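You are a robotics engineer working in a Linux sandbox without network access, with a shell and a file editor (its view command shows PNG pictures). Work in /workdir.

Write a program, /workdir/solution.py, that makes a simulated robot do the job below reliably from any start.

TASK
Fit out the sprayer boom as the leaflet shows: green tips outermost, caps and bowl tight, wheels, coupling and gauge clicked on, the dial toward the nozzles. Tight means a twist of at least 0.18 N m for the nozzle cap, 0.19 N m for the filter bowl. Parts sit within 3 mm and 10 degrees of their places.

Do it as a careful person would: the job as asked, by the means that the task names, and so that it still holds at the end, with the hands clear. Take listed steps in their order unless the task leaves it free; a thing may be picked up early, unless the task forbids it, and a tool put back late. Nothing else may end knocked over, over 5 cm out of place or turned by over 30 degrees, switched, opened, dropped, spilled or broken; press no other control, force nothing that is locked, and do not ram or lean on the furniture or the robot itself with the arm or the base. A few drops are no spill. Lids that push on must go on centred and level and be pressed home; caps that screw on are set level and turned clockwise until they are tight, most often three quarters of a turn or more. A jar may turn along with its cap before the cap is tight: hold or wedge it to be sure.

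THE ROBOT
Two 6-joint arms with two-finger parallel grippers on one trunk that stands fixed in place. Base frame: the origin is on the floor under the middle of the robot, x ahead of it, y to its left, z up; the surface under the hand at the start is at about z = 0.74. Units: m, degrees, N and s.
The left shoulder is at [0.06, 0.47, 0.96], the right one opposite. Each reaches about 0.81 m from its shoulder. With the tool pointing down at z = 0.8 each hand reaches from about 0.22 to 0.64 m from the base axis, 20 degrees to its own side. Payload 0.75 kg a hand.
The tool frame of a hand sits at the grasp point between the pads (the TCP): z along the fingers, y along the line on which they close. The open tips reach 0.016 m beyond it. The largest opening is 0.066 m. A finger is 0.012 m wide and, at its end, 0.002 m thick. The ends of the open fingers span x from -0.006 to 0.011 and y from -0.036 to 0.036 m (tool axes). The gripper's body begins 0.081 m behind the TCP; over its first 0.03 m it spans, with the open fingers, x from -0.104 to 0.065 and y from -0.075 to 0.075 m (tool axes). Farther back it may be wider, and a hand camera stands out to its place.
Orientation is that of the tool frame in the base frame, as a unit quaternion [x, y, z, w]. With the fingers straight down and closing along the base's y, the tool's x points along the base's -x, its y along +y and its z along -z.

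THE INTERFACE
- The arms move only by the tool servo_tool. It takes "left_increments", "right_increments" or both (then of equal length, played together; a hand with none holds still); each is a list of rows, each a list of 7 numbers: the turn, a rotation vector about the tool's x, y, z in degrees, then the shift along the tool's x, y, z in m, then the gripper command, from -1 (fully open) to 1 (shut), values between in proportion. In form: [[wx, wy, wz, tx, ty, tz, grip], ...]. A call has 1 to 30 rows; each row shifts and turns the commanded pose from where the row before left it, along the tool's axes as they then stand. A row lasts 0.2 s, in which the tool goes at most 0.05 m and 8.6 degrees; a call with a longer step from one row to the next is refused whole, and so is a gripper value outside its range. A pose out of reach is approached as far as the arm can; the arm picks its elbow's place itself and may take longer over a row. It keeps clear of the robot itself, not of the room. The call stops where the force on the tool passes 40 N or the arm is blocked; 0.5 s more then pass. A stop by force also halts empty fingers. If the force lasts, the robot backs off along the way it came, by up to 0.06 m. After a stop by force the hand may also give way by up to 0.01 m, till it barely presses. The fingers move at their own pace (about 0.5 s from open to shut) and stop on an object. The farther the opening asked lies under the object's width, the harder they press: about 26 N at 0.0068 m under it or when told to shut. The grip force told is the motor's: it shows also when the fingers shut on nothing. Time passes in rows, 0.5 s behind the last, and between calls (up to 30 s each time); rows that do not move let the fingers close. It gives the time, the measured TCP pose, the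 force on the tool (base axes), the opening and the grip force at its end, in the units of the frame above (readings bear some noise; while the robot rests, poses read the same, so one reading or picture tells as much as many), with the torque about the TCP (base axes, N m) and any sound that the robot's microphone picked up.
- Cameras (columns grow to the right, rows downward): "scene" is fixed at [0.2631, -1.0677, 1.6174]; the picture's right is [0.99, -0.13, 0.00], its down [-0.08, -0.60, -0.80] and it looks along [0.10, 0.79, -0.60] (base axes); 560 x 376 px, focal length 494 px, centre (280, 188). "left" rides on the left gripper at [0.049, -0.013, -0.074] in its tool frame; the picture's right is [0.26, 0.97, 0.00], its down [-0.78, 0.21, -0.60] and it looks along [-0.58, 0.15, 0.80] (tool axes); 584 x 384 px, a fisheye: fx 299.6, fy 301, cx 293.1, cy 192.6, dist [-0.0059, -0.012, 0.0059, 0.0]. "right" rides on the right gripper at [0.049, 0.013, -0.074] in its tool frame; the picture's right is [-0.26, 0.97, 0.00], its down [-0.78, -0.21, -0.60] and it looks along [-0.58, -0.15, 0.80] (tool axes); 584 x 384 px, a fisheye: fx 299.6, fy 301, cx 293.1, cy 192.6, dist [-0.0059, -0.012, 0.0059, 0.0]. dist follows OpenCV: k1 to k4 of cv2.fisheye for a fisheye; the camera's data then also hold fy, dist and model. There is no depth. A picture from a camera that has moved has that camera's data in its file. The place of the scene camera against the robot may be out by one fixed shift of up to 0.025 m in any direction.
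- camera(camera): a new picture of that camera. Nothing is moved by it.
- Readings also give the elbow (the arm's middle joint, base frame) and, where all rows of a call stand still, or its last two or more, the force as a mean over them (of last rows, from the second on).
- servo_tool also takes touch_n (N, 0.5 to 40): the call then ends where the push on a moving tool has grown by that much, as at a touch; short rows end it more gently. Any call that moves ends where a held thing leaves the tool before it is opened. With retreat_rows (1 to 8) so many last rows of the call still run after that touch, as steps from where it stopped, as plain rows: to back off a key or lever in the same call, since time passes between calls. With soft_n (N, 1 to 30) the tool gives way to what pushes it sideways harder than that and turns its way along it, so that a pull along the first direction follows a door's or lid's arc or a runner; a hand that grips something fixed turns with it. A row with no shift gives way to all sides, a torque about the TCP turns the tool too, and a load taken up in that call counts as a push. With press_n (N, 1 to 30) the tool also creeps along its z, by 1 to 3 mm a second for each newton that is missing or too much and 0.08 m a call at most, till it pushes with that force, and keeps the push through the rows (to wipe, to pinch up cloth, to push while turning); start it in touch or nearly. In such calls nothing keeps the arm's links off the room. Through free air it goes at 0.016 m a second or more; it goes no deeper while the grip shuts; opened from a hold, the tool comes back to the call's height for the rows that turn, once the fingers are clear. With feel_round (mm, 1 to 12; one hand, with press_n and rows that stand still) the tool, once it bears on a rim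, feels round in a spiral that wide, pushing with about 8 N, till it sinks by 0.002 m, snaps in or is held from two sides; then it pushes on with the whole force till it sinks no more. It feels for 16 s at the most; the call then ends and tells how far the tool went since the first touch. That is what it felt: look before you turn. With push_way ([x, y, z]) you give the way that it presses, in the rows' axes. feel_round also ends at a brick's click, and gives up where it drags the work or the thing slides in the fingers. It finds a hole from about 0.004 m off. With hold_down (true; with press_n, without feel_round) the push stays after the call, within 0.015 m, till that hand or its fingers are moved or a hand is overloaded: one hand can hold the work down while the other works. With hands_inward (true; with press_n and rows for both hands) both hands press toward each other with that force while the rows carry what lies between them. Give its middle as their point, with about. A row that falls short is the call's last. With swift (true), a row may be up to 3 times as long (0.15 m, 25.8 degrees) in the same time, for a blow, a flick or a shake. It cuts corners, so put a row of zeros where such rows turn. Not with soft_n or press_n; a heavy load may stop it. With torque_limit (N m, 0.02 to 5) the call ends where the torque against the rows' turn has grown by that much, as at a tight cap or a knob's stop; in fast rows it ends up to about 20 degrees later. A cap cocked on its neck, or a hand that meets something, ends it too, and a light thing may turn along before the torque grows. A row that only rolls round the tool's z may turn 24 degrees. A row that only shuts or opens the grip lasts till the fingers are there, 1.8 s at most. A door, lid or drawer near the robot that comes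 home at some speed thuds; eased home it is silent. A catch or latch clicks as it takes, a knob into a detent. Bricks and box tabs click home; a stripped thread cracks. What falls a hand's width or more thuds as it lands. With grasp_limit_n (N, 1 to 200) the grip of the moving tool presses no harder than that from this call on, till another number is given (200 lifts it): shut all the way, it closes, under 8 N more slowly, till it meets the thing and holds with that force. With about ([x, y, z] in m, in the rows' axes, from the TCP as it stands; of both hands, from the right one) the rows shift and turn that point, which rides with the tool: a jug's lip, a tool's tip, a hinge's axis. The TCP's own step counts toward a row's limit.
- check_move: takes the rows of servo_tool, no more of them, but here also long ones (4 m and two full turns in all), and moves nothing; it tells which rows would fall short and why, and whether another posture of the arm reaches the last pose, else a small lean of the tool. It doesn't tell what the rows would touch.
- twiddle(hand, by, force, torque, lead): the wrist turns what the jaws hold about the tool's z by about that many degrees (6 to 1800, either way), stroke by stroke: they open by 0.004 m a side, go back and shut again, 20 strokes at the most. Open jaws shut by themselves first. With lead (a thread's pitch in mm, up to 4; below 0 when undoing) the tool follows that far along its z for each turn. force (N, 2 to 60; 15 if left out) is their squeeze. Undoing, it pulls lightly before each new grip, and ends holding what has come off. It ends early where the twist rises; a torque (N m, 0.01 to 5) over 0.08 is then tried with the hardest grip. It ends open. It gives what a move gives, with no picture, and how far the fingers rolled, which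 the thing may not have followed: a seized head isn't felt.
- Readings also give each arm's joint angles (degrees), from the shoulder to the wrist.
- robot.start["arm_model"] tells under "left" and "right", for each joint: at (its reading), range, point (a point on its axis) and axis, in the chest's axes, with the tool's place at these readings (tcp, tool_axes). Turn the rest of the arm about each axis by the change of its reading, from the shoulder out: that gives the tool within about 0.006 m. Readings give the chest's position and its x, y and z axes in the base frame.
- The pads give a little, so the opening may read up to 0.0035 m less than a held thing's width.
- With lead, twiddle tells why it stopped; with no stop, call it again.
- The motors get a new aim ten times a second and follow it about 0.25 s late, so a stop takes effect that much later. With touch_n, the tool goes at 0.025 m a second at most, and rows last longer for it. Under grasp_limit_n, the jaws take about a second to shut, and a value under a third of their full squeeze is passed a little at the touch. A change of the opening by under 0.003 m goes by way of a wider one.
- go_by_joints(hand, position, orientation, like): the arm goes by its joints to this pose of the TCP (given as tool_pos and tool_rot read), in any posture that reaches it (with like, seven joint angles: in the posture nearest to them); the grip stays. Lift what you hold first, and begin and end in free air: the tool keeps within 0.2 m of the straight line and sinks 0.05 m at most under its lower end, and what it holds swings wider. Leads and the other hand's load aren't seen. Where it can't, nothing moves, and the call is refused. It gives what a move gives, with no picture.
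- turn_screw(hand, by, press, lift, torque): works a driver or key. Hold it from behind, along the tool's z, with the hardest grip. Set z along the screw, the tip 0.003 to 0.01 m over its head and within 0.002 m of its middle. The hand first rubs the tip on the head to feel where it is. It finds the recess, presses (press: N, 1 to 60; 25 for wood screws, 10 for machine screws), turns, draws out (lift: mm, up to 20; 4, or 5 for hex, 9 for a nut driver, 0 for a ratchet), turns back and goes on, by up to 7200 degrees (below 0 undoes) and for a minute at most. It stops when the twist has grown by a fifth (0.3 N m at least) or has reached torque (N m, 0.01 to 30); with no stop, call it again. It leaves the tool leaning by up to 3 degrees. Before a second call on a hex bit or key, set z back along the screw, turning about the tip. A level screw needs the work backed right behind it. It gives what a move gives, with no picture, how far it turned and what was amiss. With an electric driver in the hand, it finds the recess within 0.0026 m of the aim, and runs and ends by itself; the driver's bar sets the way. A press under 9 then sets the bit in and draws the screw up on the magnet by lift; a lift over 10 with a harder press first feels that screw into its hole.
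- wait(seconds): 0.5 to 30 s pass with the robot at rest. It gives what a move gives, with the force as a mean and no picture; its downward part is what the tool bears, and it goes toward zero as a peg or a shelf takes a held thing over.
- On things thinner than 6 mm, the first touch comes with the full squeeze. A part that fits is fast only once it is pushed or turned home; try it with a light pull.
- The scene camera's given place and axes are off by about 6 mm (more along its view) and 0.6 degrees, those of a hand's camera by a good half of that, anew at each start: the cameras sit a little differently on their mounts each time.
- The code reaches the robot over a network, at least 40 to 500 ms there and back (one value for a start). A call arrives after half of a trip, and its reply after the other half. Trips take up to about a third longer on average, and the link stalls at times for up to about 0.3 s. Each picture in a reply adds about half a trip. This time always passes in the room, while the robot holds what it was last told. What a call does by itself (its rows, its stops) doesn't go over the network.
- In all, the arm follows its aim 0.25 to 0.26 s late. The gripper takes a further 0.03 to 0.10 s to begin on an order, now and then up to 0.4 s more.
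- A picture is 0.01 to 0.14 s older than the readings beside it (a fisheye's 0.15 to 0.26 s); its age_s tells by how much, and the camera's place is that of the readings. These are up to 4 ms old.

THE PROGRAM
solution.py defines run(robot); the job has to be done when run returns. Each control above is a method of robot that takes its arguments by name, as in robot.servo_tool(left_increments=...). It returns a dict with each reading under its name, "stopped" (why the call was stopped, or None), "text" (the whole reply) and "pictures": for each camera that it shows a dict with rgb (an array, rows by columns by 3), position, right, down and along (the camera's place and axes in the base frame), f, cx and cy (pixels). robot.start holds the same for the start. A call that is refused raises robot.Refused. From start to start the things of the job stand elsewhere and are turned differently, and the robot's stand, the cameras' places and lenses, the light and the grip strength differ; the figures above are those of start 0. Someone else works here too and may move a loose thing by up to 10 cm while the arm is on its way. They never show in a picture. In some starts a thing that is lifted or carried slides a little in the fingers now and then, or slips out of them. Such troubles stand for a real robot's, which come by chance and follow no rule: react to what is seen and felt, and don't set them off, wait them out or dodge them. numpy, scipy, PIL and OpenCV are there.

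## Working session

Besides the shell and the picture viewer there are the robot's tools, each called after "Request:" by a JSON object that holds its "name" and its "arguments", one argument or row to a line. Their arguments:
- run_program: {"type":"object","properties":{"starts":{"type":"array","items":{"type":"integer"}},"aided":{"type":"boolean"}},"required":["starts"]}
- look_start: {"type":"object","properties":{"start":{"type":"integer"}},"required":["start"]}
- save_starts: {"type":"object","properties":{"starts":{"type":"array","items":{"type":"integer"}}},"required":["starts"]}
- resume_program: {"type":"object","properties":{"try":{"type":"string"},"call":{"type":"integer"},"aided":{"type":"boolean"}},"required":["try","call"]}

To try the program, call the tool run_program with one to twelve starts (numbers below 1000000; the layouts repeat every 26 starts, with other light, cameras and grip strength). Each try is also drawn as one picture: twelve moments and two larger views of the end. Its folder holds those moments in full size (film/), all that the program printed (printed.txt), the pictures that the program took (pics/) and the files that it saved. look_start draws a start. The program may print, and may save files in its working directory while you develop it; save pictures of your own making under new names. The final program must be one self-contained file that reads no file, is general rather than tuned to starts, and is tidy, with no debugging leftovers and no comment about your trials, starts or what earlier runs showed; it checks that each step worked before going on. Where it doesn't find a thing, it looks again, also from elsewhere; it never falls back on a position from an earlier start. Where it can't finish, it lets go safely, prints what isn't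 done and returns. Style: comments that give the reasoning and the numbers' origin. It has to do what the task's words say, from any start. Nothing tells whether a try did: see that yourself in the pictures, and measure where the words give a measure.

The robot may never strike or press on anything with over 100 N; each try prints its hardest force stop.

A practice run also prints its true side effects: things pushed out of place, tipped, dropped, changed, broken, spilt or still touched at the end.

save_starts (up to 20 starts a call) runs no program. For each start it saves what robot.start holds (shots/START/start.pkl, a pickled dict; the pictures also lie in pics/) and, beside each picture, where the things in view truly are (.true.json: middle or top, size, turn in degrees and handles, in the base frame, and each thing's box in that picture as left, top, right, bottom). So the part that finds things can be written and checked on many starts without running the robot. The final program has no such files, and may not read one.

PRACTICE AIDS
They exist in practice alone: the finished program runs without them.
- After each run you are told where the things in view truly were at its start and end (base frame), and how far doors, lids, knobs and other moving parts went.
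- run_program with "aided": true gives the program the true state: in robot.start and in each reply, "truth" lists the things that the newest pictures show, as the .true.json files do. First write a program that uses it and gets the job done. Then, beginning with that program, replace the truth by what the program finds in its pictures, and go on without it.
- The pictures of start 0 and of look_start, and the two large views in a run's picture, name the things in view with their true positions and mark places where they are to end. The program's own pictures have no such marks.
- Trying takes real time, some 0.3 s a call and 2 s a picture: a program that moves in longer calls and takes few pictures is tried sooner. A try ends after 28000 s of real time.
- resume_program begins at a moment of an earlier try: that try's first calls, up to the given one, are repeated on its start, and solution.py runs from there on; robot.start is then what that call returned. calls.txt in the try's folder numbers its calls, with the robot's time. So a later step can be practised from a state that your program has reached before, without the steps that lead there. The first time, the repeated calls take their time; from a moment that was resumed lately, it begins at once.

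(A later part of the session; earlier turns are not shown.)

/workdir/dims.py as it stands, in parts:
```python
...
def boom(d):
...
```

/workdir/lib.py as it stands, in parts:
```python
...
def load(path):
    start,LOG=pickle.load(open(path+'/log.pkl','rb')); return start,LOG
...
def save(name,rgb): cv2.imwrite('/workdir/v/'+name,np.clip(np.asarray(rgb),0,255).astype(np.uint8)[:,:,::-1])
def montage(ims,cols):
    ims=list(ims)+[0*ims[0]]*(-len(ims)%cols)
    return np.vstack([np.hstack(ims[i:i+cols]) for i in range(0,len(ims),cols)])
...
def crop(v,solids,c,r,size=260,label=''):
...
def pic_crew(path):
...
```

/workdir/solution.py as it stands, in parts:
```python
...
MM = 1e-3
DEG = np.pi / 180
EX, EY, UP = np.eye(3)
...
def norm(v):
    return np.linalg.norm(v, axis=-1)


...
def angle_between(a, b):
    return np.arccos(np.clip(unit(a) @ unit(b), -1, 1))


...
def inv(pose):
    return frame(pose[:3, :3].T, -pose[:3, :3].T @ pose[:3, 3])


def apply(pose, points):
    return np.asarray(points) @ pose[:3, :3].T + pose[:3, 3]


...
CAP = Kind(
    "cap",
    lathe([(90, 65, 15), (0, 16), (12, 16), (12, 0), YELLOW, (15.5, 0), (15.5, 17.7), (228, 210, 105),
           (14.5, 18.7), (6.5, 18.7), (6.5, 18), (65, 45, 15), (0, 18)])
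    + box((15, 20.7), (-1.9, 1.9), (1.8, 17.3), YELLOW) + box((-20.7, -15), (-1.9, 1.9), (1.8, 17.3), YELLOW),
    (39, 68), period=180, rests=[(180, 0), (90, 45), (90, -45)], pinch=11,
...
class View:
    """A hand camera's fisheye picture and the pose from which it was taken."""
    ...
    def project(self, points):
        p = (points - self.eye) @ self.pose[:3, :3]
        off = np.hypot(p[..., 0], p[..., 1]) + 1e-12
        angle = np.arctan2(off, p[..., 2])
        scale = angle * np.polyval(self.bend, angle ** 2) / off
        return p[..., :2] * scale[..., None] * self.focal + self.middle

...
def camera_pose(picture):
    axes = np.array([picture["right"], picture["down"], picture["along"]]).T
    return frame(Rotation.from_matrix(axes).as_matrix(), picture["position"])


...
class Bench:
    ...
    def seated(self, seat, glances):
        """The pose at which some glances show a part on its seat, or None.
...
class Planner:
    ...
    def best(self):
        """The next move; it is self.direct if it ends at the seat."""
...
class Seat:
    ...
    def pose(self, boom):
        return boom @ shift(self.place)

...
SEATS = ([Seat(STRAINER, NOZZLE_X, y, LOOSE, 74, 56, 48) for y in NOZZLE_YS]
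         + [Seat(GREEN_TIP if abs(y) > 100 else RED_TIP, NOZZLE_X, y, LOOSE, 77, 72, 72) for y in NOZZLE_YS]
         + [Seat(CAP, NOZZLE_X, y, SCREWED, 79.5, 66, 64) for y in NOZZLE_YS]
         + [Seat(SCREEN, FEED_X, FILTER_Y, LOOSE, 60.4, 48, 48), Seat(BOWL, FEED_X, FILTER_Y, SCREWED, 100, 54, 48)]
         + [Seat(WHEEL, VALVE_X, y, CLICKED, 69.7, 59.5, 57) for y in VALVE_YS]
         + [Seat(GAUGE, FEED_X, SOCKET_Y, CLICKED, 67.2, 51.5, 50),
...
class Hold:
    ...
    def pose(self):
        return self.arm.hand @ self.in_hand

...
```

Request:
{"name": "run_program", "arguments": {
  "starts": [130641,379153,434053,504065,891918,660607,980571,799512,197256,695471,273070,433426]
}}

```text
start 130641: the program ran to its end; ended at 1854 s after 852 calls; force stops 0; side effects: none; picture: runs/033_start130641/film.png
truly, at the start (base frame, m): nozzle strainer middle [0.383, 0.434, 0.754], turned -110.0 degrees; green spray tip middle [0.285, 0.524, 0.751], turned -53.0 degrees; nozzle strainer middle [0.38, 0.571, 0.754], turned -12.0 degrees; red spray tip middle [0.31, 0.19, 0.751], turned 84.0 degrees; nozzle strainer middle [0.323, 0.395, 0.754], turned 87.0 degrees; red spray tip middle [0.404, 0.266, 0.761], turned -128.0 degrees; nozzle strainer middle [0.566, 0.264, 0.754], turned -3.0 degrees; green spray tip middle [0.308, 0.243, 0.751], turned 149.0 degrees; filter screen middle [0.311, -0.023, 0.766], turned 11.0 degrees; nozzle cap middle [0.327, 0.446, 0.749], turned -69.0 degrees; nozzle cap middle [0.382, 0.624, 0.749], turned -35.0 degrees; nozzle cap middle [0.625, 0.254, 0.749], turned 94.0 degrees; nozzle cap middle [0.606, 0.166, 0.749], turned -50.0 degrees; filter bowl middle [0.326, 0.108, 0.77], turned 38.0 degrees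; valve wheel middle [0.599, -0.032, 0.75], turned 168.0 degrees; valve wheel middle [0.389, -0.202, 0.75], turned -151.0 degrees
truly, at the end (base frame, m): green spray tip middle [0.435, -0.029, 0.823], turned 88.0 degrees; red spray tip middle [0.435, 0.171, 0.823], turned 94.0 degrees; red spray tip middle [0.435, 0.071, 0.823], turned -116.0 degrees; green spray tip middle [0.435, 0.27, 0.823], turned 147.0 degrees; nozzle cap middle [0.435, 0.17, 0.813], turned 44.0 degrees; nozzle cap middle [0.435, 0.27, 0.813], turned -90.0 degrees; nozzle cap middle [0.435, 0.07, 0.813], turned -137.0 degrees; nozzle cap middle [0.435, -0.03, 0.813], turned 150.0 degrees; filter bowl middle [0.519, 0.162, 0.819], turned 3.0 degrees; valve wheel middle [0.478, 0.02, 0.809], turned -156.0 degrees; valve wheel middle [0.478, 0.22, 0.809], turned -108.0 degrees; pressure gauge middle [0.519, 0.088, 0.829], turned -90.0 degrees; hose coupling middle [0.519, 0.285, 0.815], turned -27.0 degrees; tip block middle [0.45, 0.445, 0.747], turned -90.0 degrees; strainer block middle [0.535, 0.445, 0.748], turned -90.0 degrees
Setback: the cap is not in the hand as it should be.
Setback: the cap is not where it was thought to be.
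Setback: the coupling is not where it was thought to be.
The boom is fitted out.

start 379153: the program ran to its end; ended at 1852 s after 903 calls; force stops 0; side effects: none; picture: runs/033_start379153/film.png
truly, at the start (base frame, m): nozzle strainer middle [0.353, 0.285, 0.754], turned -62.0 degrees; green spray tip middle [0.414, 0.268, 0.751], turned -142.0 degrees; nozzle strainer middle [0.307, 0.277, 0.754], turned 47.0 degrees; red spray tip middle [0.305, 0.06, 0.751], turned 63.0 degrees; nozzle strainer middle [0.624, 0.155, 0.754], turned -36.0 degrees; red spray tip middle [0.359, 0.232, 0.751], turned 155.0 degrees; nozzle strainer middle [0.379, 0.11, 0.754], turned 140.0 degrees; filter screen middle [0.295, -0.265, 0.766], turned -159.0 degrees; nozzle cap middle [0.743, 0.308, 0.749], turned 21.0 degrees; nozzle cap middle [0.61, 0.269, 0.749], turned -43.0 degrees; nozzle cap middle [0.339, 0.172, 0.749], turned 142.0 degrees; nozzle cap middle [0.32, 0.405, 0.749], turned 50.0 degrees; filter bowl middle [0.304, -0.058, 0.77], turned -42.0 degrees; valve wheel middle [0.378, 0.003, 0.75], turned -59.0 degrees; valve wheel middle [0.33, -0.173, 0.75], turned 152.0 degrees; pressure gauge middle [0.379, -0.279, 0.778], turned -72.0 degrees
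truly, at the end (base frame, m): green spray tip middle [0.435, -0.129, 0.823], turned -151.0 degrees; red spray tip middle [0.435, 0.07, 0.823], turned 112.0 degrees; red spray tip middle [0.435, -0.03, 0.823], turned 80.0 degrees; green spray tip middle [0.436, 0.17, 0.823], turned 16.0 degrees; nozzle cap middle [0.435, -0.13, 0.813], turned -87.0 degrees; nozzle cap middle [0.435, 0.17, 0.813], turned 65.0 degrees; nozzle cap middle [0.435, 0.07, 0.813], turned -88.0 degrees; nozzle cap middle [0.435, -0.03, 0.813], turned -70.0 degrees; filter bowl middle [0.519, 0.062, 0.819], turned -78.0 degrees; valve wheel middle [0.478, 0.12, 0.809], turned -156.0 degrees; valve wheel middle [0.478, -0.08, 0.809], turned -121.0 degrees; pressure gauge middle [0.519, -0.012, 0.829], turned -91.0 degrees; hose coupling middle [0.519, 0.185, 0.815], turned -19.0 degrees; tip block middle [0.45, 0.345, 0.747], turned -90.0 degrees; strainer block middle [0.535, 0.345, 0.748], turned -90.0 degrees; gauge block middle [0.535, -0.34, 0.75], turned -90.0 degrees
Setback: the strainer is not where it was thought to be.
Setback: the cap is not where it was thought to be.
The boom is fitted out.

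start 434053: the program ran to its end; ended at 1830 s after 895 calls; force stops 0; side effects: none; picture: runs/033_start434053/film.png
truly, at the start (base frame, m): nozzle strainer middle [0.324, 0.459, 0.754], turned -106.0 degrees; green spray tip middle [0.609, 0.08, 0.751], turned -46.0 degrees; nozzle strainer middle [0.291, 0.302, 0.754], turned -82.0 degrees; red spray tip middle [0.37, 0.289, 0.751], turned 111.0 degrees; nozzle strainer middle [0.646, 0.186, 0.754], turned 160.0 degrees; red spray tip middle [0.394, 0.006, 0.761], turned 94.0 degrees; nozzle strainer middle [0.481, 0.479, 0.754], turned -123.0 degrees; green spray tip middle [0.352, 0.141, 0.751], turned -47.0 degrees; filter screen middle [0.357, -0.285, 0.766], turned 159.0 degrees; nozzle cap middle [0.587, 0.207, 0.749], turned 3.0 degrees; nozzle cap middle [0.301, 0.032, 0.749], turned 145.0 degrees; nozzle cap middle [0.649, 0.329, 0.749], turned 20.0 degrees; nozzle cap middle [0.331, 0.381, 0.749], turned 153.0 degrees; filter bowl middle [0.593, 0.004, 0.77], turned 83.0 degrees; valve wheel middle [0.506, -0.216, 0.75], turned 177.0 degrees; valve wheel middle [0.419, -0.355, 0.75], turned 124.0 degrees
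truly, at the end (base frame, m): red spray tip middle [0.435, -0.03, 0.823], turned 115.0 degrees; nozzle cap middle [0.435, 0.07, 0.813], turned 73.0 degrees; nozzle cap middle [0.435, 0.17, 0.813], turned -41.0 degrees; nozzle cap middle [0.435, -0.03, 0.813], turned 101.0 degrees; nozzle cap middle [0.435, -0.13, 0.813], turned -76.0 degrees; filter bowl middle [0.519, 0.062, 0.819], turned -74.0 degrees; valve wheel middle [0.478, 0.12, 0.809], turned 108.0 degrees; valve wheel middle [0.478, -0.08, 0.809], turned -120.0 degrees; pressure gauge middle [0.519, -0.012, 0.829], turned -90.0 degrees; hose coupling middle [0.519, 0.185, 0.815], turned -167.0 degrees; tip block middle [0.45, 0.345, 0.747], turned -90.0 degrees; gauge block middle [0.535, -0.34, 0.75], turned -90.0 degrees; strainer block middle [0.535, 0.345, 0.748], turned -90.0 degrees
Setback: the strainer is not where it was thought to be.
The boom is fitted out.

start 504065: the program ran to its end; ended at 1677 s after 861 calls; force stops 0; side effects: none; picture: runs/033_start504065/film.png
truly, at the start (base frame, m): nozzle strainer middle [0.29, -0.057, 0.754], turned 45.0 degrees; green spray tip middle [0.402, -0.02, 0.761], turned 106.0 degrees; nozzle strainer middle [0.618, 0.086, 0.754], turned 8.0 degrees; red spray tip middle [0.652, -0.136, 0.751], turned -75.0 degrees; nozzle strainer middle [0.345, 0.114, 0.754], turned 107.0 degrees; red spray tip middle [0.398, 0.245, 0.751], turned 80.0 degrees; nozzle strainer middle [0.372, -0.11, 0.754], turned -74.0 degrees; green spray tip middle [0.282, 0.176, 0.751], turned 18.0 degrees; filter screen middle [0.603, -0.388, 0.766], turned -69.0 degrees; nozzle cap middle [0.362, 0.325, 0.749], turned -60.0 degrees;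 nozzle cap middle [0.303, -0.114, 0.749], turned 63.0 degrees; nozzle cap middle [0.62, 0.014, 0.749], turned 139.0 degrees; nozzle cap middle [0.593, -0.119, 0.749], turned 27.0 degrees; filter bowl middle [0.454, -0.631, 0.77], turned 6.0 degrees; valve wheel middle [0.43, -0.53, 0.75], turned -61.0 degrees; valve wheel middle [0.374, -0.241, 0.75], turned 66.0 degrees
truly, at the end (base frame, m): green spray tip middle [0.435, -0.03, 0.823], turned 137.0 degrees; red spray tip middle [0.435, -0.13, 0.823], turned -128.0 degrees; red spray tip middle [0.435, -0.229, 0.823], turned 79.0 degrees; green spray tip middle [0.435, -0.33, 0.823], turned -105.0 degrees; nozzle cap middle [0.435, -0.23, 0.813], turned 105.0 degrees; nozzle cap middle [0.435, -0.03, 0.813], turned -165.0 degrees; nozzle cap middle [0.435, -0.33, 0.813], turned -125.0 degrees; nozzle cap middle [0.435, -0.13, 0.813], turned 138.0 degrees; filter bowl middle [0.519, -0.138, 0.819], turned 101.0 degrees; valve wheel middle [0.478, -0.08, 0.809], turned 120.0 degrees; valve wheel middle [0.478, -0.28, 0.809], turned 60.0 degrees; pressure gauge middle [0.519, -0.212, 0.829], turned -90.0 degrees; hose coupling middle [0.519, -0.015, 0.815], turned -114.0 degrees; gauge block middle [0.535, -0.54, 0.75], turned -90.0 degrees
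Setback: the right hand has met something.
The boom is fitted out.

start 891918: the program ran to its end; ended at 2040 s after 878 calls; force stops 0; side effects: none; picture: runs/033_start891918/film.png
truly, at the start (base frame, m): nozzle strainer middle [0.539, 0.518, 0.754], turned 176.0 degrees; green spray tip middle [0.375, 0.476, 0.751], turned 16.0 degrees; nozzle strainer middle [0.716, 0.283, 0.754], turned -144.0 degrees; red spray tip middle [0.366, 0.244, 0.751], turned 1.0 degrees; nozzle strainer middle [0.359, 0.069, 0.754], turned -150.0 degrees; red spray tip middle [0.63, 0.352, 0.751], turned 84.0 degrees; nozzle strainer middle [0.324, 0.024, 0.754], turned 130.0 degrees; green spray tip middle [0.554, 0.467, 0.751], turned -148.0 degrees; filter screen middle [0.647, 0.144, 0.766], turned -107.0 degrees; nozzle cap middle [0.432, 0.503, 0.749], turned 56.0 degrees; nozzle cap middle [0.598, 0.285, 0.749], turned -5.0 degrees; nozzle cap middle [0.375, 0.302, 0.749], turned 52.0 degrees; nozzle cap middle [0.297, 0.222, 0.749], turned -20.0 degrees; filter bowl middle [0.705, -0.362, 0.77], turned -49.0 degrees; valve wheel middle [0.607, -0.226, 0.75], turned -19.0 degrees; valve wheel middle [0.338, -0.31, 0.75], turned 179.0 degrees
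truly, at the end (base frame, m): green spray tip middle [0.435, -0.13, 0.823], turned 13.0 degrees; red spray tip middle [0.435, 0.07, 0.823], turned -127.0 degrees; red spray tip middle [0.435, -0.03, 0.823], turned 23.0 degrees; green spray tip middle [0.435, 0.17, 0.823], turned -151.0 degrees; nozzle cap middle [0.435, 0.17, 0.813], turned 71.0 degrees; nozzle cap middle [0.435, -0.03, 0.813], turned 82.0 degrees; nozzle cap middle [0.435, 0.07, 0.813], turned -96.0 degrees; nozzle cap middle [0.435, -0.13, 0.813], turned 116.0 degrees; filter bowl middle [0.519, 0.062, 0.819], turned -92.0 degrees; valve wheel middle [0.478, 0.12, 0.809], turned -157.0 degrees; valve wheel middle [0.478, -0.08, 0.809], turned -132.0 degrees; pressure gauge middle [0.519, -0.012, 0.829], turned -91.0 degrees; hose coupling middle [0.519, 0.185, 0.815], turned -176.0 degrees; tip block middle [0.45, 0.345, 0.747], turned -90.0 degrees; gauge block middle [0.535, -0.34, 0.75], turned -90.0 degrees; strainer block middle [0.535, 0.345, 0.748], turned -90.0 degrees
The boom is fitted out.

start 660607: the program ran to its end; ended at 1800 s after 860 calls; force stops 0; side effects: none; picture: runs/033_start660607/film.png
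truly, at the start (base frame, m): nozzle strainer middle [0.611, 0.2, 0.754], turned 38.0 degrees; green spray tip middle [0.553, 0.209, 0.751], turned -159.0 degrees; nozzle strainer middle [0.524, 0.077, 0.754], turned 50.0 degrees; red spray tip middle [0.547, 0.294, 0.751], turned -81.0 degrees; nozzle strainer middle [0.452, 0.308, 0.754], turned -96.0 degrees; red spray tip middle [0.437, 0.045, 0.761], turned 170.0 degrees; nozzle strainer middle [0.547, 0.156, 0.754], turned -25.0 degrees; green spray tip middle [0.437, 0.088, 0.761], turned -23.0 degrees; filter screen middle [0.382, -0.341, 0.766], turned -73.0 degrees; nozzle cap middle [0.268, 0.32, 0.749], turned -99.0 degrees; nozzle cap middle [0.56, 0.358, 0.749], turned -153.0 degrees; nozzle cap middle [0.312, 0.059, 0.749], turned 137.0 degrees; nozzle cap middle [0.334, 0.501, 0.749], turned -130.0 degrees; filter bowl middle [0.424, -0.187, 0.77], turned -3.0 degrees; valve wheel middle [0.314, -0.012, 0.75], turned 119.0 degrees; valve wheel middle [0.287, -0.167, 0.75], turned 145.0 degrees
truly, at the end (base frame, m): green spray tip middle [0.385, -0.08, 0.823], turned -21.0 degrees; nozzle cap middle [0.385, -0.08, 0.813], turned 85.0 degrees; nozzle cap middle [0.385, 0.22, 0.813], turned -109.0 degrees; nozzle cap middle [0.385, 0.12, 0.813], turned -51.0 degrees; nozzle cap middle [0.385, 0.02, 0.813], turned -102.0 degrees; filter bowl middle [0.469, 0.112, 0.819], turned -83.0 degrees; valve wheel middle [0.428, 0.17, 0.809], turned 24.0 degrees; valve wheel middle [0.428, -0.03, 0.809], turned 23.0 degrees; pressure gauge middle [0.469, 0.038, 0.829], turned -91.0 degrees; hose coupling middle [0.469, 0.235, 0.815], turned -57.0 degrees; tip block middle [0.4, 0.395, 0.747], turned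 -90.0 degrees; strainer block middle [0.485, 0.395, 0.748], turned -90.0 degrees; gauge block middle [0.485, -0.29, 0.75], turned -90.0 degrees
Setback: the green tip is not where it was thought to be.
The boom is fitted out.

start 980571: the program ran to its end; ended at 1691 s after 712 calls; force stops 0; side effects: none; picture: runs/033_start980571/film.png
truly, at the start (base frame, m): nozzle strainer middle [0.542, 0.273, 0.754], turned -115.0 degrees; green spray tip middle [0.551, 0.227, 0.751], turned 171.0 degrees; nozzle strainer middle [0.346, 0.393, 0.754], turned -125.0 degrees; red spray tip middle [0.541, 0.51, 0.751], turned 92.0 degrees; nozzle strainer middle [0.55, 0.159, 0.754], turned 144.0 degrees; red spray tip middle [0.322, 0.678, 0.751], turned -76.0 degrees; nozzle strainer middle [0.273, 0.587, 0.754], turned 56.0 degrees; green spray tip middle [0.664, 0.439, 0.751], turned 114.0 degrees; nozzle cap middle [0.288, 0.381, 0.749], turned -176.0 degrees; nozzle cap middle [0.266, 0.191, 0.749], turned 7.0 degrees; nozzle cap middle [0.6, 0.288, 0.749], turned 109.0 degrees; nozzle cap middle [0.275, 0.301, 0.749], turned -102.0 degrees; filter bowl middle [0.286, 0.07, 0.77], turned -178.0 degrees; valve wheel middle [0.614, -0.025, 0.75], turned 71.0 degrees; valve wheel middle [0.308, -0.085, 0.75], turned 149.0 degrees; pressure gauge middle [0.391, -0.093, 0.778], turned -150.0 degrees
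truly, at the end (base frame, m): green spray tip middle [0.385, 0.319, 0.823], turned -177.0 degrees; red spray tip middle [0.384, 0.22, 0.823], turned 67.0 degrees; red spray tip middle [0.384, 0.12, 0.823], turned -79.0 degrees; green spray tip middle [0.385, 0.021, 0.823], turned 106.0 degrees; nozzle cap middle [0.385, 0.02, 0.813], turned 38.0 degrees; nozzle cap middle [0.385, 0.32, 0.813], turned 140.0 degrees; nozzle cap middle [0.385, 0.22, 0.813], turned -105.0 degrees; nozzle cap middle [0.385, 0.12, 0.813], turned 103.0 degrees; filter bowl middle [0.469, 0.212, 0.819], turned 168.0 degrees; valve wheel middle [0.428, 0.07, 0.809], turned 72.0 degrees; valve wheel middle [0.428, 0.27, 0.809], turned -145.0 degrees; pressure gauge middle [0.469, 0.138, 0.829], turned -90.0 degrees; hose coupling middle [0.469, 0.335, 0.815], turned -129.0 degrees; tip block middle [0.4, 0.495, 0.747], turned -90.0 degrees; strainer block middle [0.485, 0.495, 0.748], turned -90.0 degrees
The boom is fitted out.

start 799512: the program ran to its end; ended at 2152 s after 990 calls; force stops 0; side effects: none; picture: runs/033_start799512/film.png
truly, at the start (base frame, m): nozzle strainer middle [0.401, 0.369, 0.754], turned 145.0 degrees; green spray tip middle [0.584, 0.018, 0.748], turned -91.0 degrees; nozzle strainer middle [0.637, 0.019, 0.754], turned 3.0 degrees; red spray tip middle [0.601, 0.185, 0.751], turned 110.0 degrees; nozzle strainer middle [0.352, 0.06, 0.754], turned -157.0 degrees; red spray tip middle [0.487, -0.008, 0.761], turned -152.0 degrees; nozzle strainer middle [0.601, 0.111, 0.754], turned -169.0 degrees; green spray tip middle [0.393, 0.304, 0.751], turned -58.0 degrees; filter screen middle [0.629, -0.243, 0.766], turned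 -154.0 degrees; nozzle cap middle [0.373, 0.17, 0.749], turned -167.0 degrees; nozzle cap middle [0.639, 0.39, 0.749], turned 178.0 degrees; nozzle cap middle [0.333, -0.028, 0.749], turned -172.0 degrees; nozzle cap middle [0.319, -0.128, 0.749], turned -112.0 degrees; filter bowl middle [0.58, -0.357, 0.77], turned -78.0 degrees; valve wheel middle [0.356, -0.227, 0.75], turned -39.0 degrees; valve wheel middle [0.323, -0.388, 0.75], turned 143.0 degrees
truly, at the end (base frame, m): green spray tip middle [0.435, -0.23, 0.823], turned -20.0 degrees; red spray tip middle [0.435, -0.129, 0.823], turned 104.0 degrees; red spray tip middle [0.435, -0.03, 0.823], turned 100.0 degrees; green spray tip middle [0.434, 0.07, 0.823], turned 140.0 degrees; nozzle cap middle [0.435, 0.07, 0.813], turned -81.0 degrees; nozzle cap middle [0.435, -0.23, 0.813], turned 103.0 degrees; nozzle cap middle [0.435, -0.03, 0.813], turned -89.0 degrees; nozzle cap middle [0.435, -0.13, 0.813], turned 19.0 degrees; filter bowl middle [0.519, -0.038, 0.819], turned 38.0 degrees; valve wheel middle [0.478, 0.02, 0.809], turned -97.0 degrees; valve wheel middle [0.478, -0.18, 0.809], turned 96.0 degrees; pressure gauge middle [0.519, -0.112, 0.829], turned -90.0 degrees; hose coupling middle [0.519, 0.085, 0.815], turned 23.0 degrees; gauge block middle [0.535, -0.44, 0.75], turned -90.0 degrees; tip block middle [0.45, 0.245, 0.747], turned -90.0 degrees
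Setback: the red tip is not in the hand as it should be.
Setback: the red tip is not where it was thought to be.
Setback: the left hand has met something.
The boom is fitted out.

start 197256: the program ran to its end; ended at 1919 s after 831 calls; force stops 0; side effects: none; picture: runs/033_start197256/film.png
truly, at the start (base frame, m): nozzle strainer middle [0.643, 0.403, 0.754], turned 177.0 degrees; green spray tip middle [0.405, 0.476, 0.751], turned 90.0 degrees; nozzle strainer middle [0.324, 0.358, 0.754], turned 52.0 degrees; red spray tip middle [0.32, 0.219, 0.751], turned 89.0 degrees; nozzle strainer middle [0.62, 0.156, 0.754], turned 110.0 degrees; red spray tip middle [0.393, 0.239, 0.751], turned -129.0 degrees; nozzle strainer middle [0.31, -0.013, 0.754], turned 159.0 degrees; green spray tip middle [0.615, 0.007, 0.751], turned 122.0 degrees; filter screen middle [0.375, -0.229, 0.766], turned 20.0 degrees; nozzle cap middle [0.38, 0.299, 0.749], turned 120.0 degrees; nozzle cap middle [0.365, 0.095, 0.749], turned -145.0 degrees; nozzle cap middle [0.618, 0.312, 0.749], turned 161.0 degrees; nozzle cap middle [0.317, 0.301, 0.749], turned 61.0 degrees; filter bowl middle [0.612, -0.175, 0.77], turned -152.0 degrees; valve wheel middle [0.355, -0.159, 0.75], turned -107.0 degrees; valve wheel middle [0.599, -0.414, 0.75], turned -83.0 degrees
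truly, at the end (base frame, m): red spray tip middle [0.436, -0.03, 0.823], turned -76.0 degrees; green spray tip middle [0.435, -0.13, 0.823], turned 107.0 degrees; nozzle cap middle [0.435, 0.17, 0.813], turned -66.0 degrees; nozzle cap middle [0.435, -0.03, 0.813], turned -100.0 degrees; nozzle cap middle [0.435, -0.13, 0.813], turned -107.0 degrees; filter bowl middle [0.519, 0.062, 0.819], turned 178.0 degrees; valve wheel middle [0.478, 0.12, 0.809], turned -11.0 degrees; valve wheel middle [0.478, -0.08, 0.809], turned 60.0 degrees; pressure gauge middle [0.519, -0.012, 0.829], turned -90.0 degrees; hose coupling middle [0.519, 0.185, 0.815], turned -17.0 degrees; tip block middle [0.45, 0.345, 0.747], turned -90.0 degrees; strainer block middle [0.535, 0.345, 0.748], turned -90.0 degrees; gauge block middle [0.535, -0.34, 0.75], turned -90.0 degrees
The boom is fitted out.

start 695471: the program ran to its end; ended at 1805 s after 859 calls; force stops 0; side effects: none; picture: runs/033_start695471/film.png
truly, at the start (base frame, m): nozzle strainer middle [0.325, 0.39, 0.754], turned -120.0 degrees; green spray tip middle [0.332, 0.332, 0.751], turned -152.0 degrees; nozzle strainer middle [0.61, 0.201, 0.754], turned -117.0 degrees; red spray tip middle [0.378, 0.216, 0.751], turned 89.0 degrees; nozzle strainer middle [0.34, 0.107, 0.754], turned 74.0 degrees; red spray tip middle [0.301, 0.063, 0.751], turned -65.0 degrees; nozzle strainer middle [0.479, 0.461, 0.754], turned -171.0 degrees; green spray tip middle [0.382, 0.094, 0.751], turned 81.0 degrees; filter screen middle [0.48, -0.301, 0.766], turned 41.0 degrees; nozzle cap middle [0.332, 0.196, 0.749], turned -85.0 degrees; nozzle cap middle [0.324, 0.282, 0.749], turned -161.0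 degrees; nozzle cap middle [0.611, 0.099, 0.749], turned -164.0 degrees; nozzle cap middle [0.333, -0.014, 0.749], turned 31.0 degrees; filter bowl middle [0.424, -0.489, 0.77], turned -22.0 degrees; valve wheel middle [0.344, -0.21, 0.75], turned 14.0 degrees; valve wheel middle [0.678, -0.192, 0.75], turned 117.0 degrees
truly, at the end (base frame, m): green spray tip middle [0.435, 0.12, 0.823], turned -151.0 degrees; red spray tip middle [0.435, 0.02, 0.823], turned 141.0 degrees; nozzle cap middle [0.435, 0.02, 0.813], turned 136.0 degrees; nozzle cap middle [0.435, -0.08, 0.813], turned 88.0 degrees; nozzle cap middle [0.435, -0.18, 0.813], turned 90.0 degrees; nozzle cap middle [0.435, 0.12, 0.813], turned -113.0 degrees; filter bowl middle [0.519, 0.012, 0.819], turned 100.0 degrees; valve wheel middle [0.478, -0.13, 0.809], turned -24.0 degrees; valve wheel middle [0.478, 0.07, 0.809], turned 132.0 degrees; pressure gauge middle [0.519, -0.062, 0.829], turned -90.0 degrees; hose coupling middle [0.519, 0.135, 0.815], turned -94.0 degrees; gauge block middle [0.535, -0.39, 0.75], turned -90.0 degrees; tip block middle [0.45, 0.295, 0.747], turned -90.0 degrees
The boom is fitted out.

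start 273070: the program ran to its end; ended at 2194 s after 948 calls; force stops 0; side effects: none; picture: runs/033_start273070/film.png
truly, at the start (base frame, m): nozzle strainer middle [0.638, 0.204, 0.754], turned 4.0 degrees; green spray tip middle [0.277, -0.023, 0.751], turned -162.0 degrees; nozzle strainer middle [0.408, 0.314, 0.754], turned -49.0 degrees; red spray tip middle [0.486, 0.122, 0.748], turned 107.0 degrees; nozzle strainer middle [0.705, 0.246, 0.754], turned -157.0 degrees; red spray tip middle [0.622, 0.136, 0.751], turned 70.0 degrees; nozzle strainer middle [0.64, -0.029, 0.754], turned 75.0 degrees; green spray tip middle [0.586, -0.037, 0.751], turned 88.0 degrees; filter screen middle [0.584, -0.348, 0.766], turned 58.0 degrees; nozzle cap middle [0.285, 0.229, 0.749], turned 116.0 degrees; nozzle cap middle [0.307, 0.331, 0.749], turned 115.0 degrees; nozzle cap middle [0.31, -0.208, 0.749], turned -102.0 degrees; nozzle cap middle [0.488, 0.356, 0.749], turned 3.0 degrees; filter bowl middle [0.439, -0.56, 0.77], turned 149.0 degrees; valve wheel middle [0.346, -0.051, 0.75], turned -122.0 degrees; valve wheel middle [0.336, -0.332, 0.75], turned -36.0 degrees
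truly, at the end (base frame, m): red spray tip middle [0.435, -0.18, 0.823], turned -101.0 degrees; red spray tip middle [0.435, -0.08, 0.823], turned 35.0 degrees; green spray tip middle [0.435, -0.279, 0.823], turned 106.0 degrees; nozzle cap middle [0.435, -0.18, 0.813], turned -75.0 degrees; nozzle cap middle [0.435, -0.28, 0.813], turned -91.0 degrees; nozzle cap middle [0.435, -0.08, 0.813], turned 91.0 degrees; nozzle cap middle [0.435, 0.02, 0.813], turned 56.0 degrees; filter bowl middle [0.519, -0.088, 0.819], turned -122.0 degrees; valve wheel middle [0.478, -0.03, 0.809], turned -118.0 degrees; valve wheel middle [0.478, -0.23, 0.809], turned -60.0 degrees; pressure gauge middle [0.519, -0.162, 0.829], turned -90.0 degrees; hose coupling middle [0.519, 0.035, 0.815], turned -100.0 degrees; gauge block middle [0.535, -0.49, 0.75], turned -90.0 degrees
Setback: the red tip is not in the hand as it should be.
Setback: the red tip is not in the hand as it should be.
Setback: the green tip is not where it was thought to be.
The boom is fitted out.

start 433426: the program ran to its end; ended at 1806 s after 894 calls; force stops 0; side effects: none; picture: runs/033_start433426/film.png
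truly, at the start (base frame, m): nozzle strainer middle [0.36, 0.236, 0.754], turned -30.0 degrees; green spray tip middle [0.337, 0.294, 0.751], turned -137.0 degrees; nozzle strainer middle [0.508, 0.457, 0.754], turned 141.0 degrees; red spray tip middle [0.289, 0.35, 0.751], turned 56.0 degrees; nozzle strainer middle [0.3, -0.023, 0.754], turned -68.0 degrees; red spray tip middle [0.308, 0.188, 0.751], turned -117.0 degrees; nozzle strainer middle [0.577, -0.161, 0.754], turned -5.0 degrees; green spray tip middle [0.468, 0.128, 0.751], turned 178.0 degrees; filter screen middle [0.354, -0.319, 0.766], turned 143.0 degrees; nozzle cap middle [0.364, 0.178, 0.749], turned 128.0 degrees; nozzle cap middle [0.295, 0.069, 0.749], turned 118.0 degrees; nozzle cap middle [0.689, 0.213, 0.749], turned 100.0 degrees; nozzle cap middle [0.611, -0.044, 0.749], turned 132.0 degrees; filter bowl middle [0.33, -0.122, 0.77], turned 17.0 degrees; valve wheel middle [0.356, 0.085, 0.75], turned -103.0 degrees; valve wheel middle [0.436, -0.432, 0.75], turned -144.0 degrees
truly, at the end (base frame, m): red spray tip middle [0.435, -0.13, 0.823], turned 18.0 degrees; red spray tip middle [0.435, -0.03, 0.823], turned 170.0 degrees; green spray tip middle [0.435, -0.23, 0.823], turned -174.0 degrees; nozzle cap middle [0.435, -0.03, 0.813], turned -16.0 degrees; nozzle cap middle [0.435, 0.07, 0.813], turned -40.0 degrees; nozzle cap middle [0.435, -0.23, 0.813], turned -43.0 degrees; nozzle cap middle [0.435, -0.13, 0.813], turned 84.0 degrees; filter bowl middle [0.519, -0.038, 0.819], turned -55.0 degrees; valve wheel middle [0.478, 0.02, 0.809], turned -60.0 degrees; valve wheel middle [0.478, -0.18, 0.809], turned 145.0 degrees; pressure gauge middle [0.519, -0.112, 0.829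], turned -90.0 degrees; hose coupling middle [0.519, 0.085, 0.815], turned -118.0 degrees; gauge block middle [0.535, -0.44, 0.75], turned -90.0 degrees; tip block middle [0.45, 0.245, 0.747], turned -90.0 degrees
The boom is fitted out.
```

```bash
cd /workdir; ls runs/033_start197256/film; python3 - <<'E'
import cv2,glob
for f in sorted(glob.glob('runs/033_start197256/film/*'))[-3:]+['runs/033_start197256/film.png']: print(f,cv2.imread(f).shape)
E
```

```text
00_0s.png
01_55s.png
02_145s.png
03_215s.png
04_305s.png
05_481s.png
06_663s.png
07_1016s.png
08_1189s.png
09_1397s.png
10_1725s.png
11_1919s.png
runs/033_start197256/film/09_1397s.png (400, 640, 3)
runs/033_start197256/film/10_1725s.png (400, 640, 3)
runs/033_start197256/film/11_1919s.png (400, 640, 3)
runs/033_start197256/film.png (1000, 1280, 3)
```

View /workdir/runs/033_start197256/film.png

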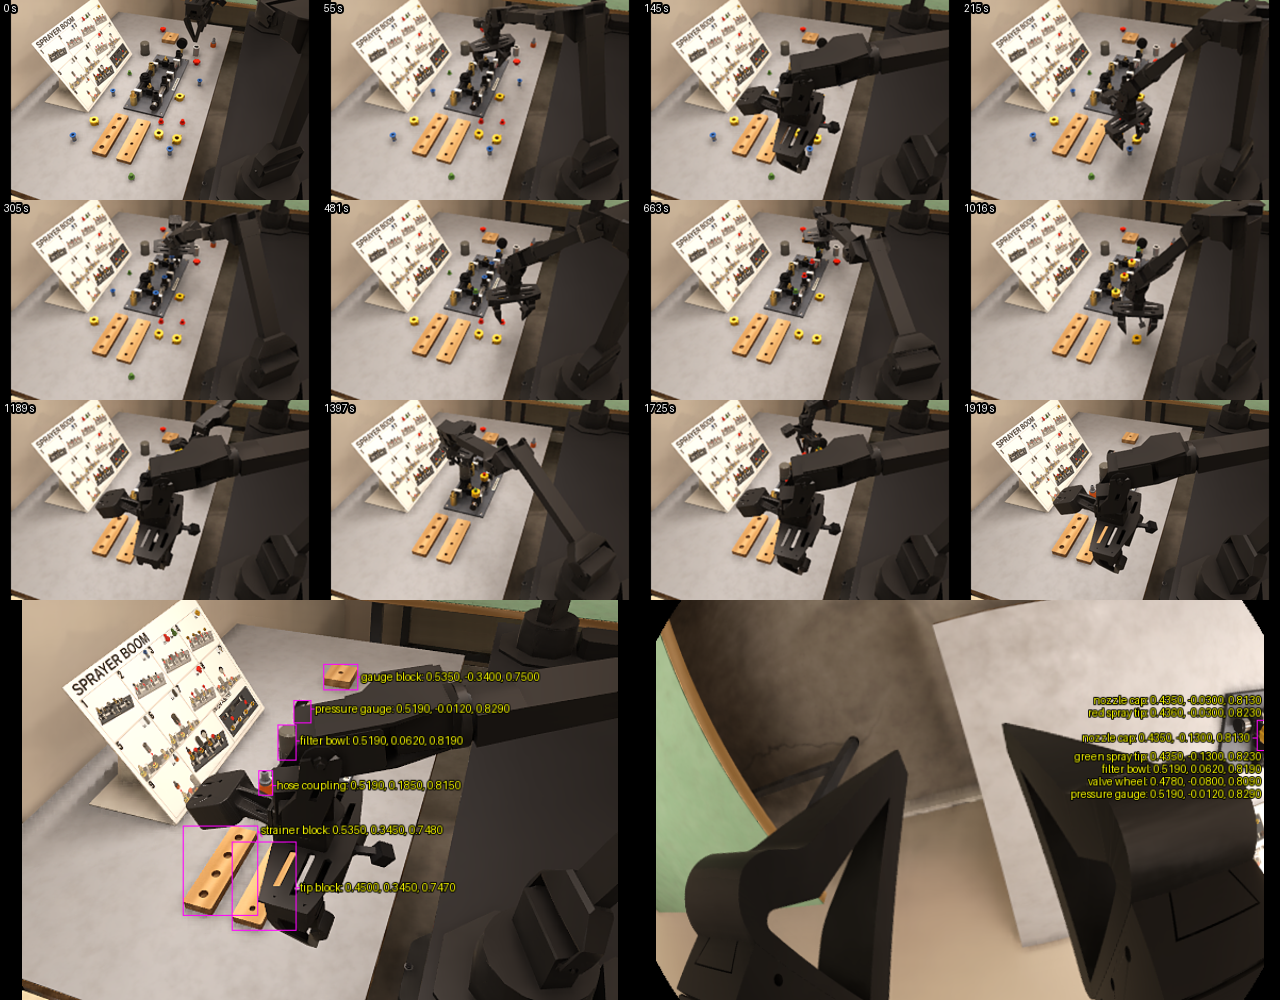

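```bash
cd /workdir && export OMP_NUM_THREADS=1 && cat > g4.py <<'E'
exec(open('lib.py').read())
cases={197256:(.435,.02),434053:(.435,.02),660607:(.385,.07),695471:(.435,-.03),273070:(.435,-.13),433426:(.435,-.08)}
rows=[]
for s,(x,y) in cases.items():
    P=f'runs/033_start{s}/pics/'; fs=sorted([f for f in os.listdir(P) if f.endswith('png') and 'scene' not in f],key=lambda f:int(f.split('_')[0]))[-22:]
    V=[]
    for f in fs:
        j=json.load(open(P+f[:-3]+'json')); j['rgb']=cv2.imread(P+f)[:,:,::-1]; V.append((f,View(j,camera_pose(j)),j['rgb']))
    for dy in (.15,.05,-.05,-.15):
        c=np.array([x,y+dy,.822]); best=None
        for f,v,rgb in V:
            px=v.project(c)
            if not (30<px[0]<554 and 30<px[1]<354): continue
            k=200/(300*.085/norm(c-v.eye)); im=cv2.warpAffine(np.ascontiguousarray(rgb),np.array([[-k,0,100+k*px[0]],[0,-k,100+k*px[1]]]),(200,200),flags=cv2.INTER_CUBIC)
            h=cv2.cvtColor(im,cv2.COLOR_RGB2HSV); sc=((h[...,0]>18)&(h[...,0]<35)&(h[...,1]>110)).sum()/norm(c-v.eye)**.5
            if best is None or sc>best[0]: best=sc,im,f
        im=best[1]; cv2.putText(im,f'{s} {int(dy*1000)} #{best[2].split("_")[0]}',(3,14),0,.5,(255,0,255),1); rows.append(im)
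save('a.png',montage(rows,8))
E
python3 g4.py; cmp solution.py runs/033_start433426/solution.py && echo "solution.py is the one that ran"
```

```text
solution.py is the one that ran
```

View /workdir/v/a.png

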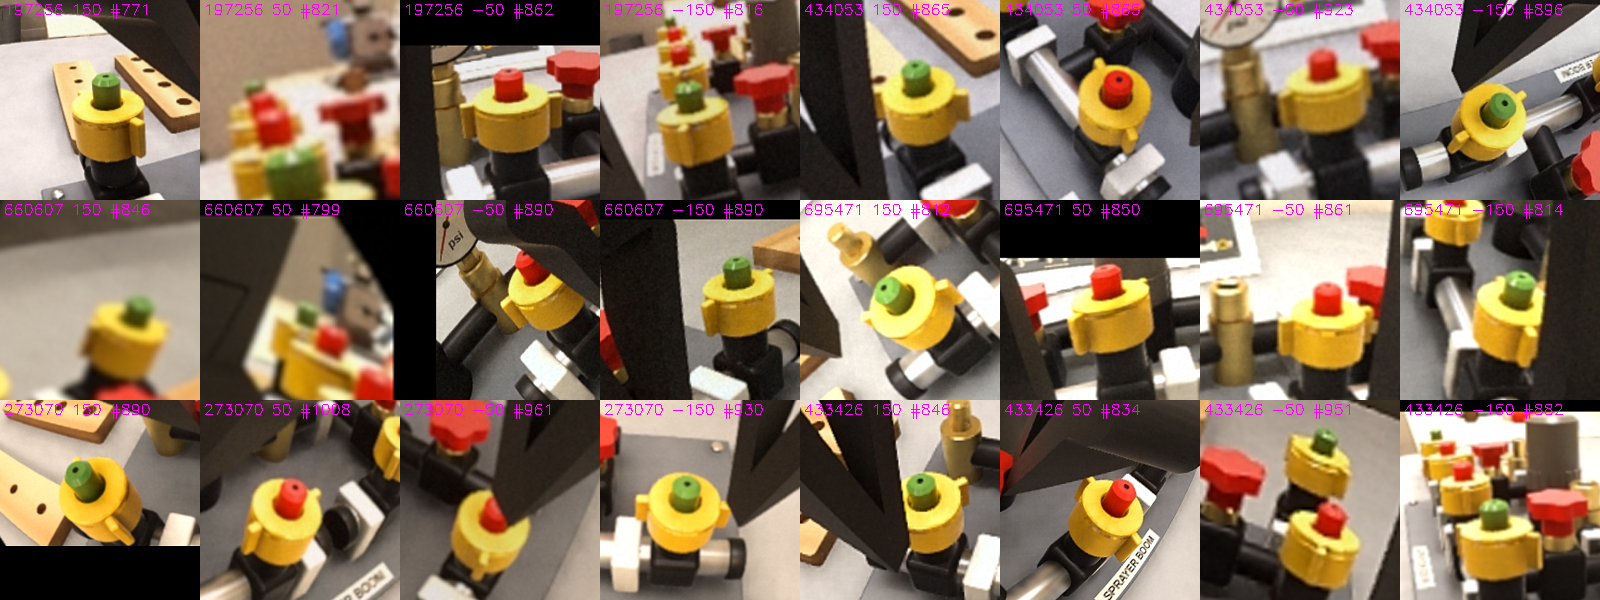

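Request:
{"name": "save_starts", "arguments": {
  "starts": [197256]
}}

```text
shots/197256: start.pkl, pics/000_scene.true.json, pics/000_right.true.json, pics/000_left.true.json
```

```bash
cd /workdir && export OMP_NUM_THREADS=1 && cat > g5.py <<'E'
exec(open('lib.py').read())
rb,crew,gl,nxt=pic_crew('runs/033_start197256')
seat=[s for s in SEATS if s.kind is CAP and abs(s.place[1]-.05)<1e-3][0]; home=seat.pose(crew.boom.pose); print(home[:3,3].round(4))
ims=[]
for i in range(int(len(rb.fs)*.68),len(rb.fs)):
    j=json.load(open(rb.P+rb.fs[i][:-3]+'json')); p=camera_pose(j); d=apply(inv(p),home[:3,3])
    if norm(d)>.24 or angle_between(d,UP)>40*DEG: continue
    rb.i=i; g=nxt(); pose=crew.bench.seated(seat,[g])
    print(rb.fs[i],None if pose is None else ((inv(home)@pose)[:3,3]/MM,round(angle_between(pose[:3,2],UP)/DEG,1)))
    if pose is not None: ims.append(crop(g.view,[],apply(home,CAP.shape.centre),.085,220,rb.fs[i]))
save('a.png',montage(ims[-6:],6))
E
timeout 400 python3 g5.py; cmp solution.py bak/solution_033.py && echo unchanged
```

```text
[0.44 0.07 0.8 ]
551_left.png None
553_left.png (array([ 0.06, -0.29,  0.66]), np.float64(0.1))
558_left.png None
569_left.png None
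582_right.png None
595_left.png None
601_left.png None
757_left.png (array([-0.42, -0.  ,  0.37]), np.float64(0.6))
784_left.png (array([-0.21,  0.06, -0.3 ]), np.float64(0.6))
860_left.png (array([0.05, 0.09, 0.87]), np.float64(0.3))
unchanged
```

View /workdir/v/a.png

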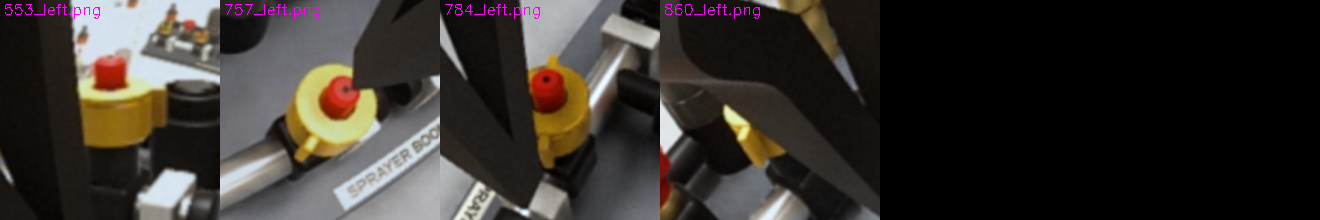

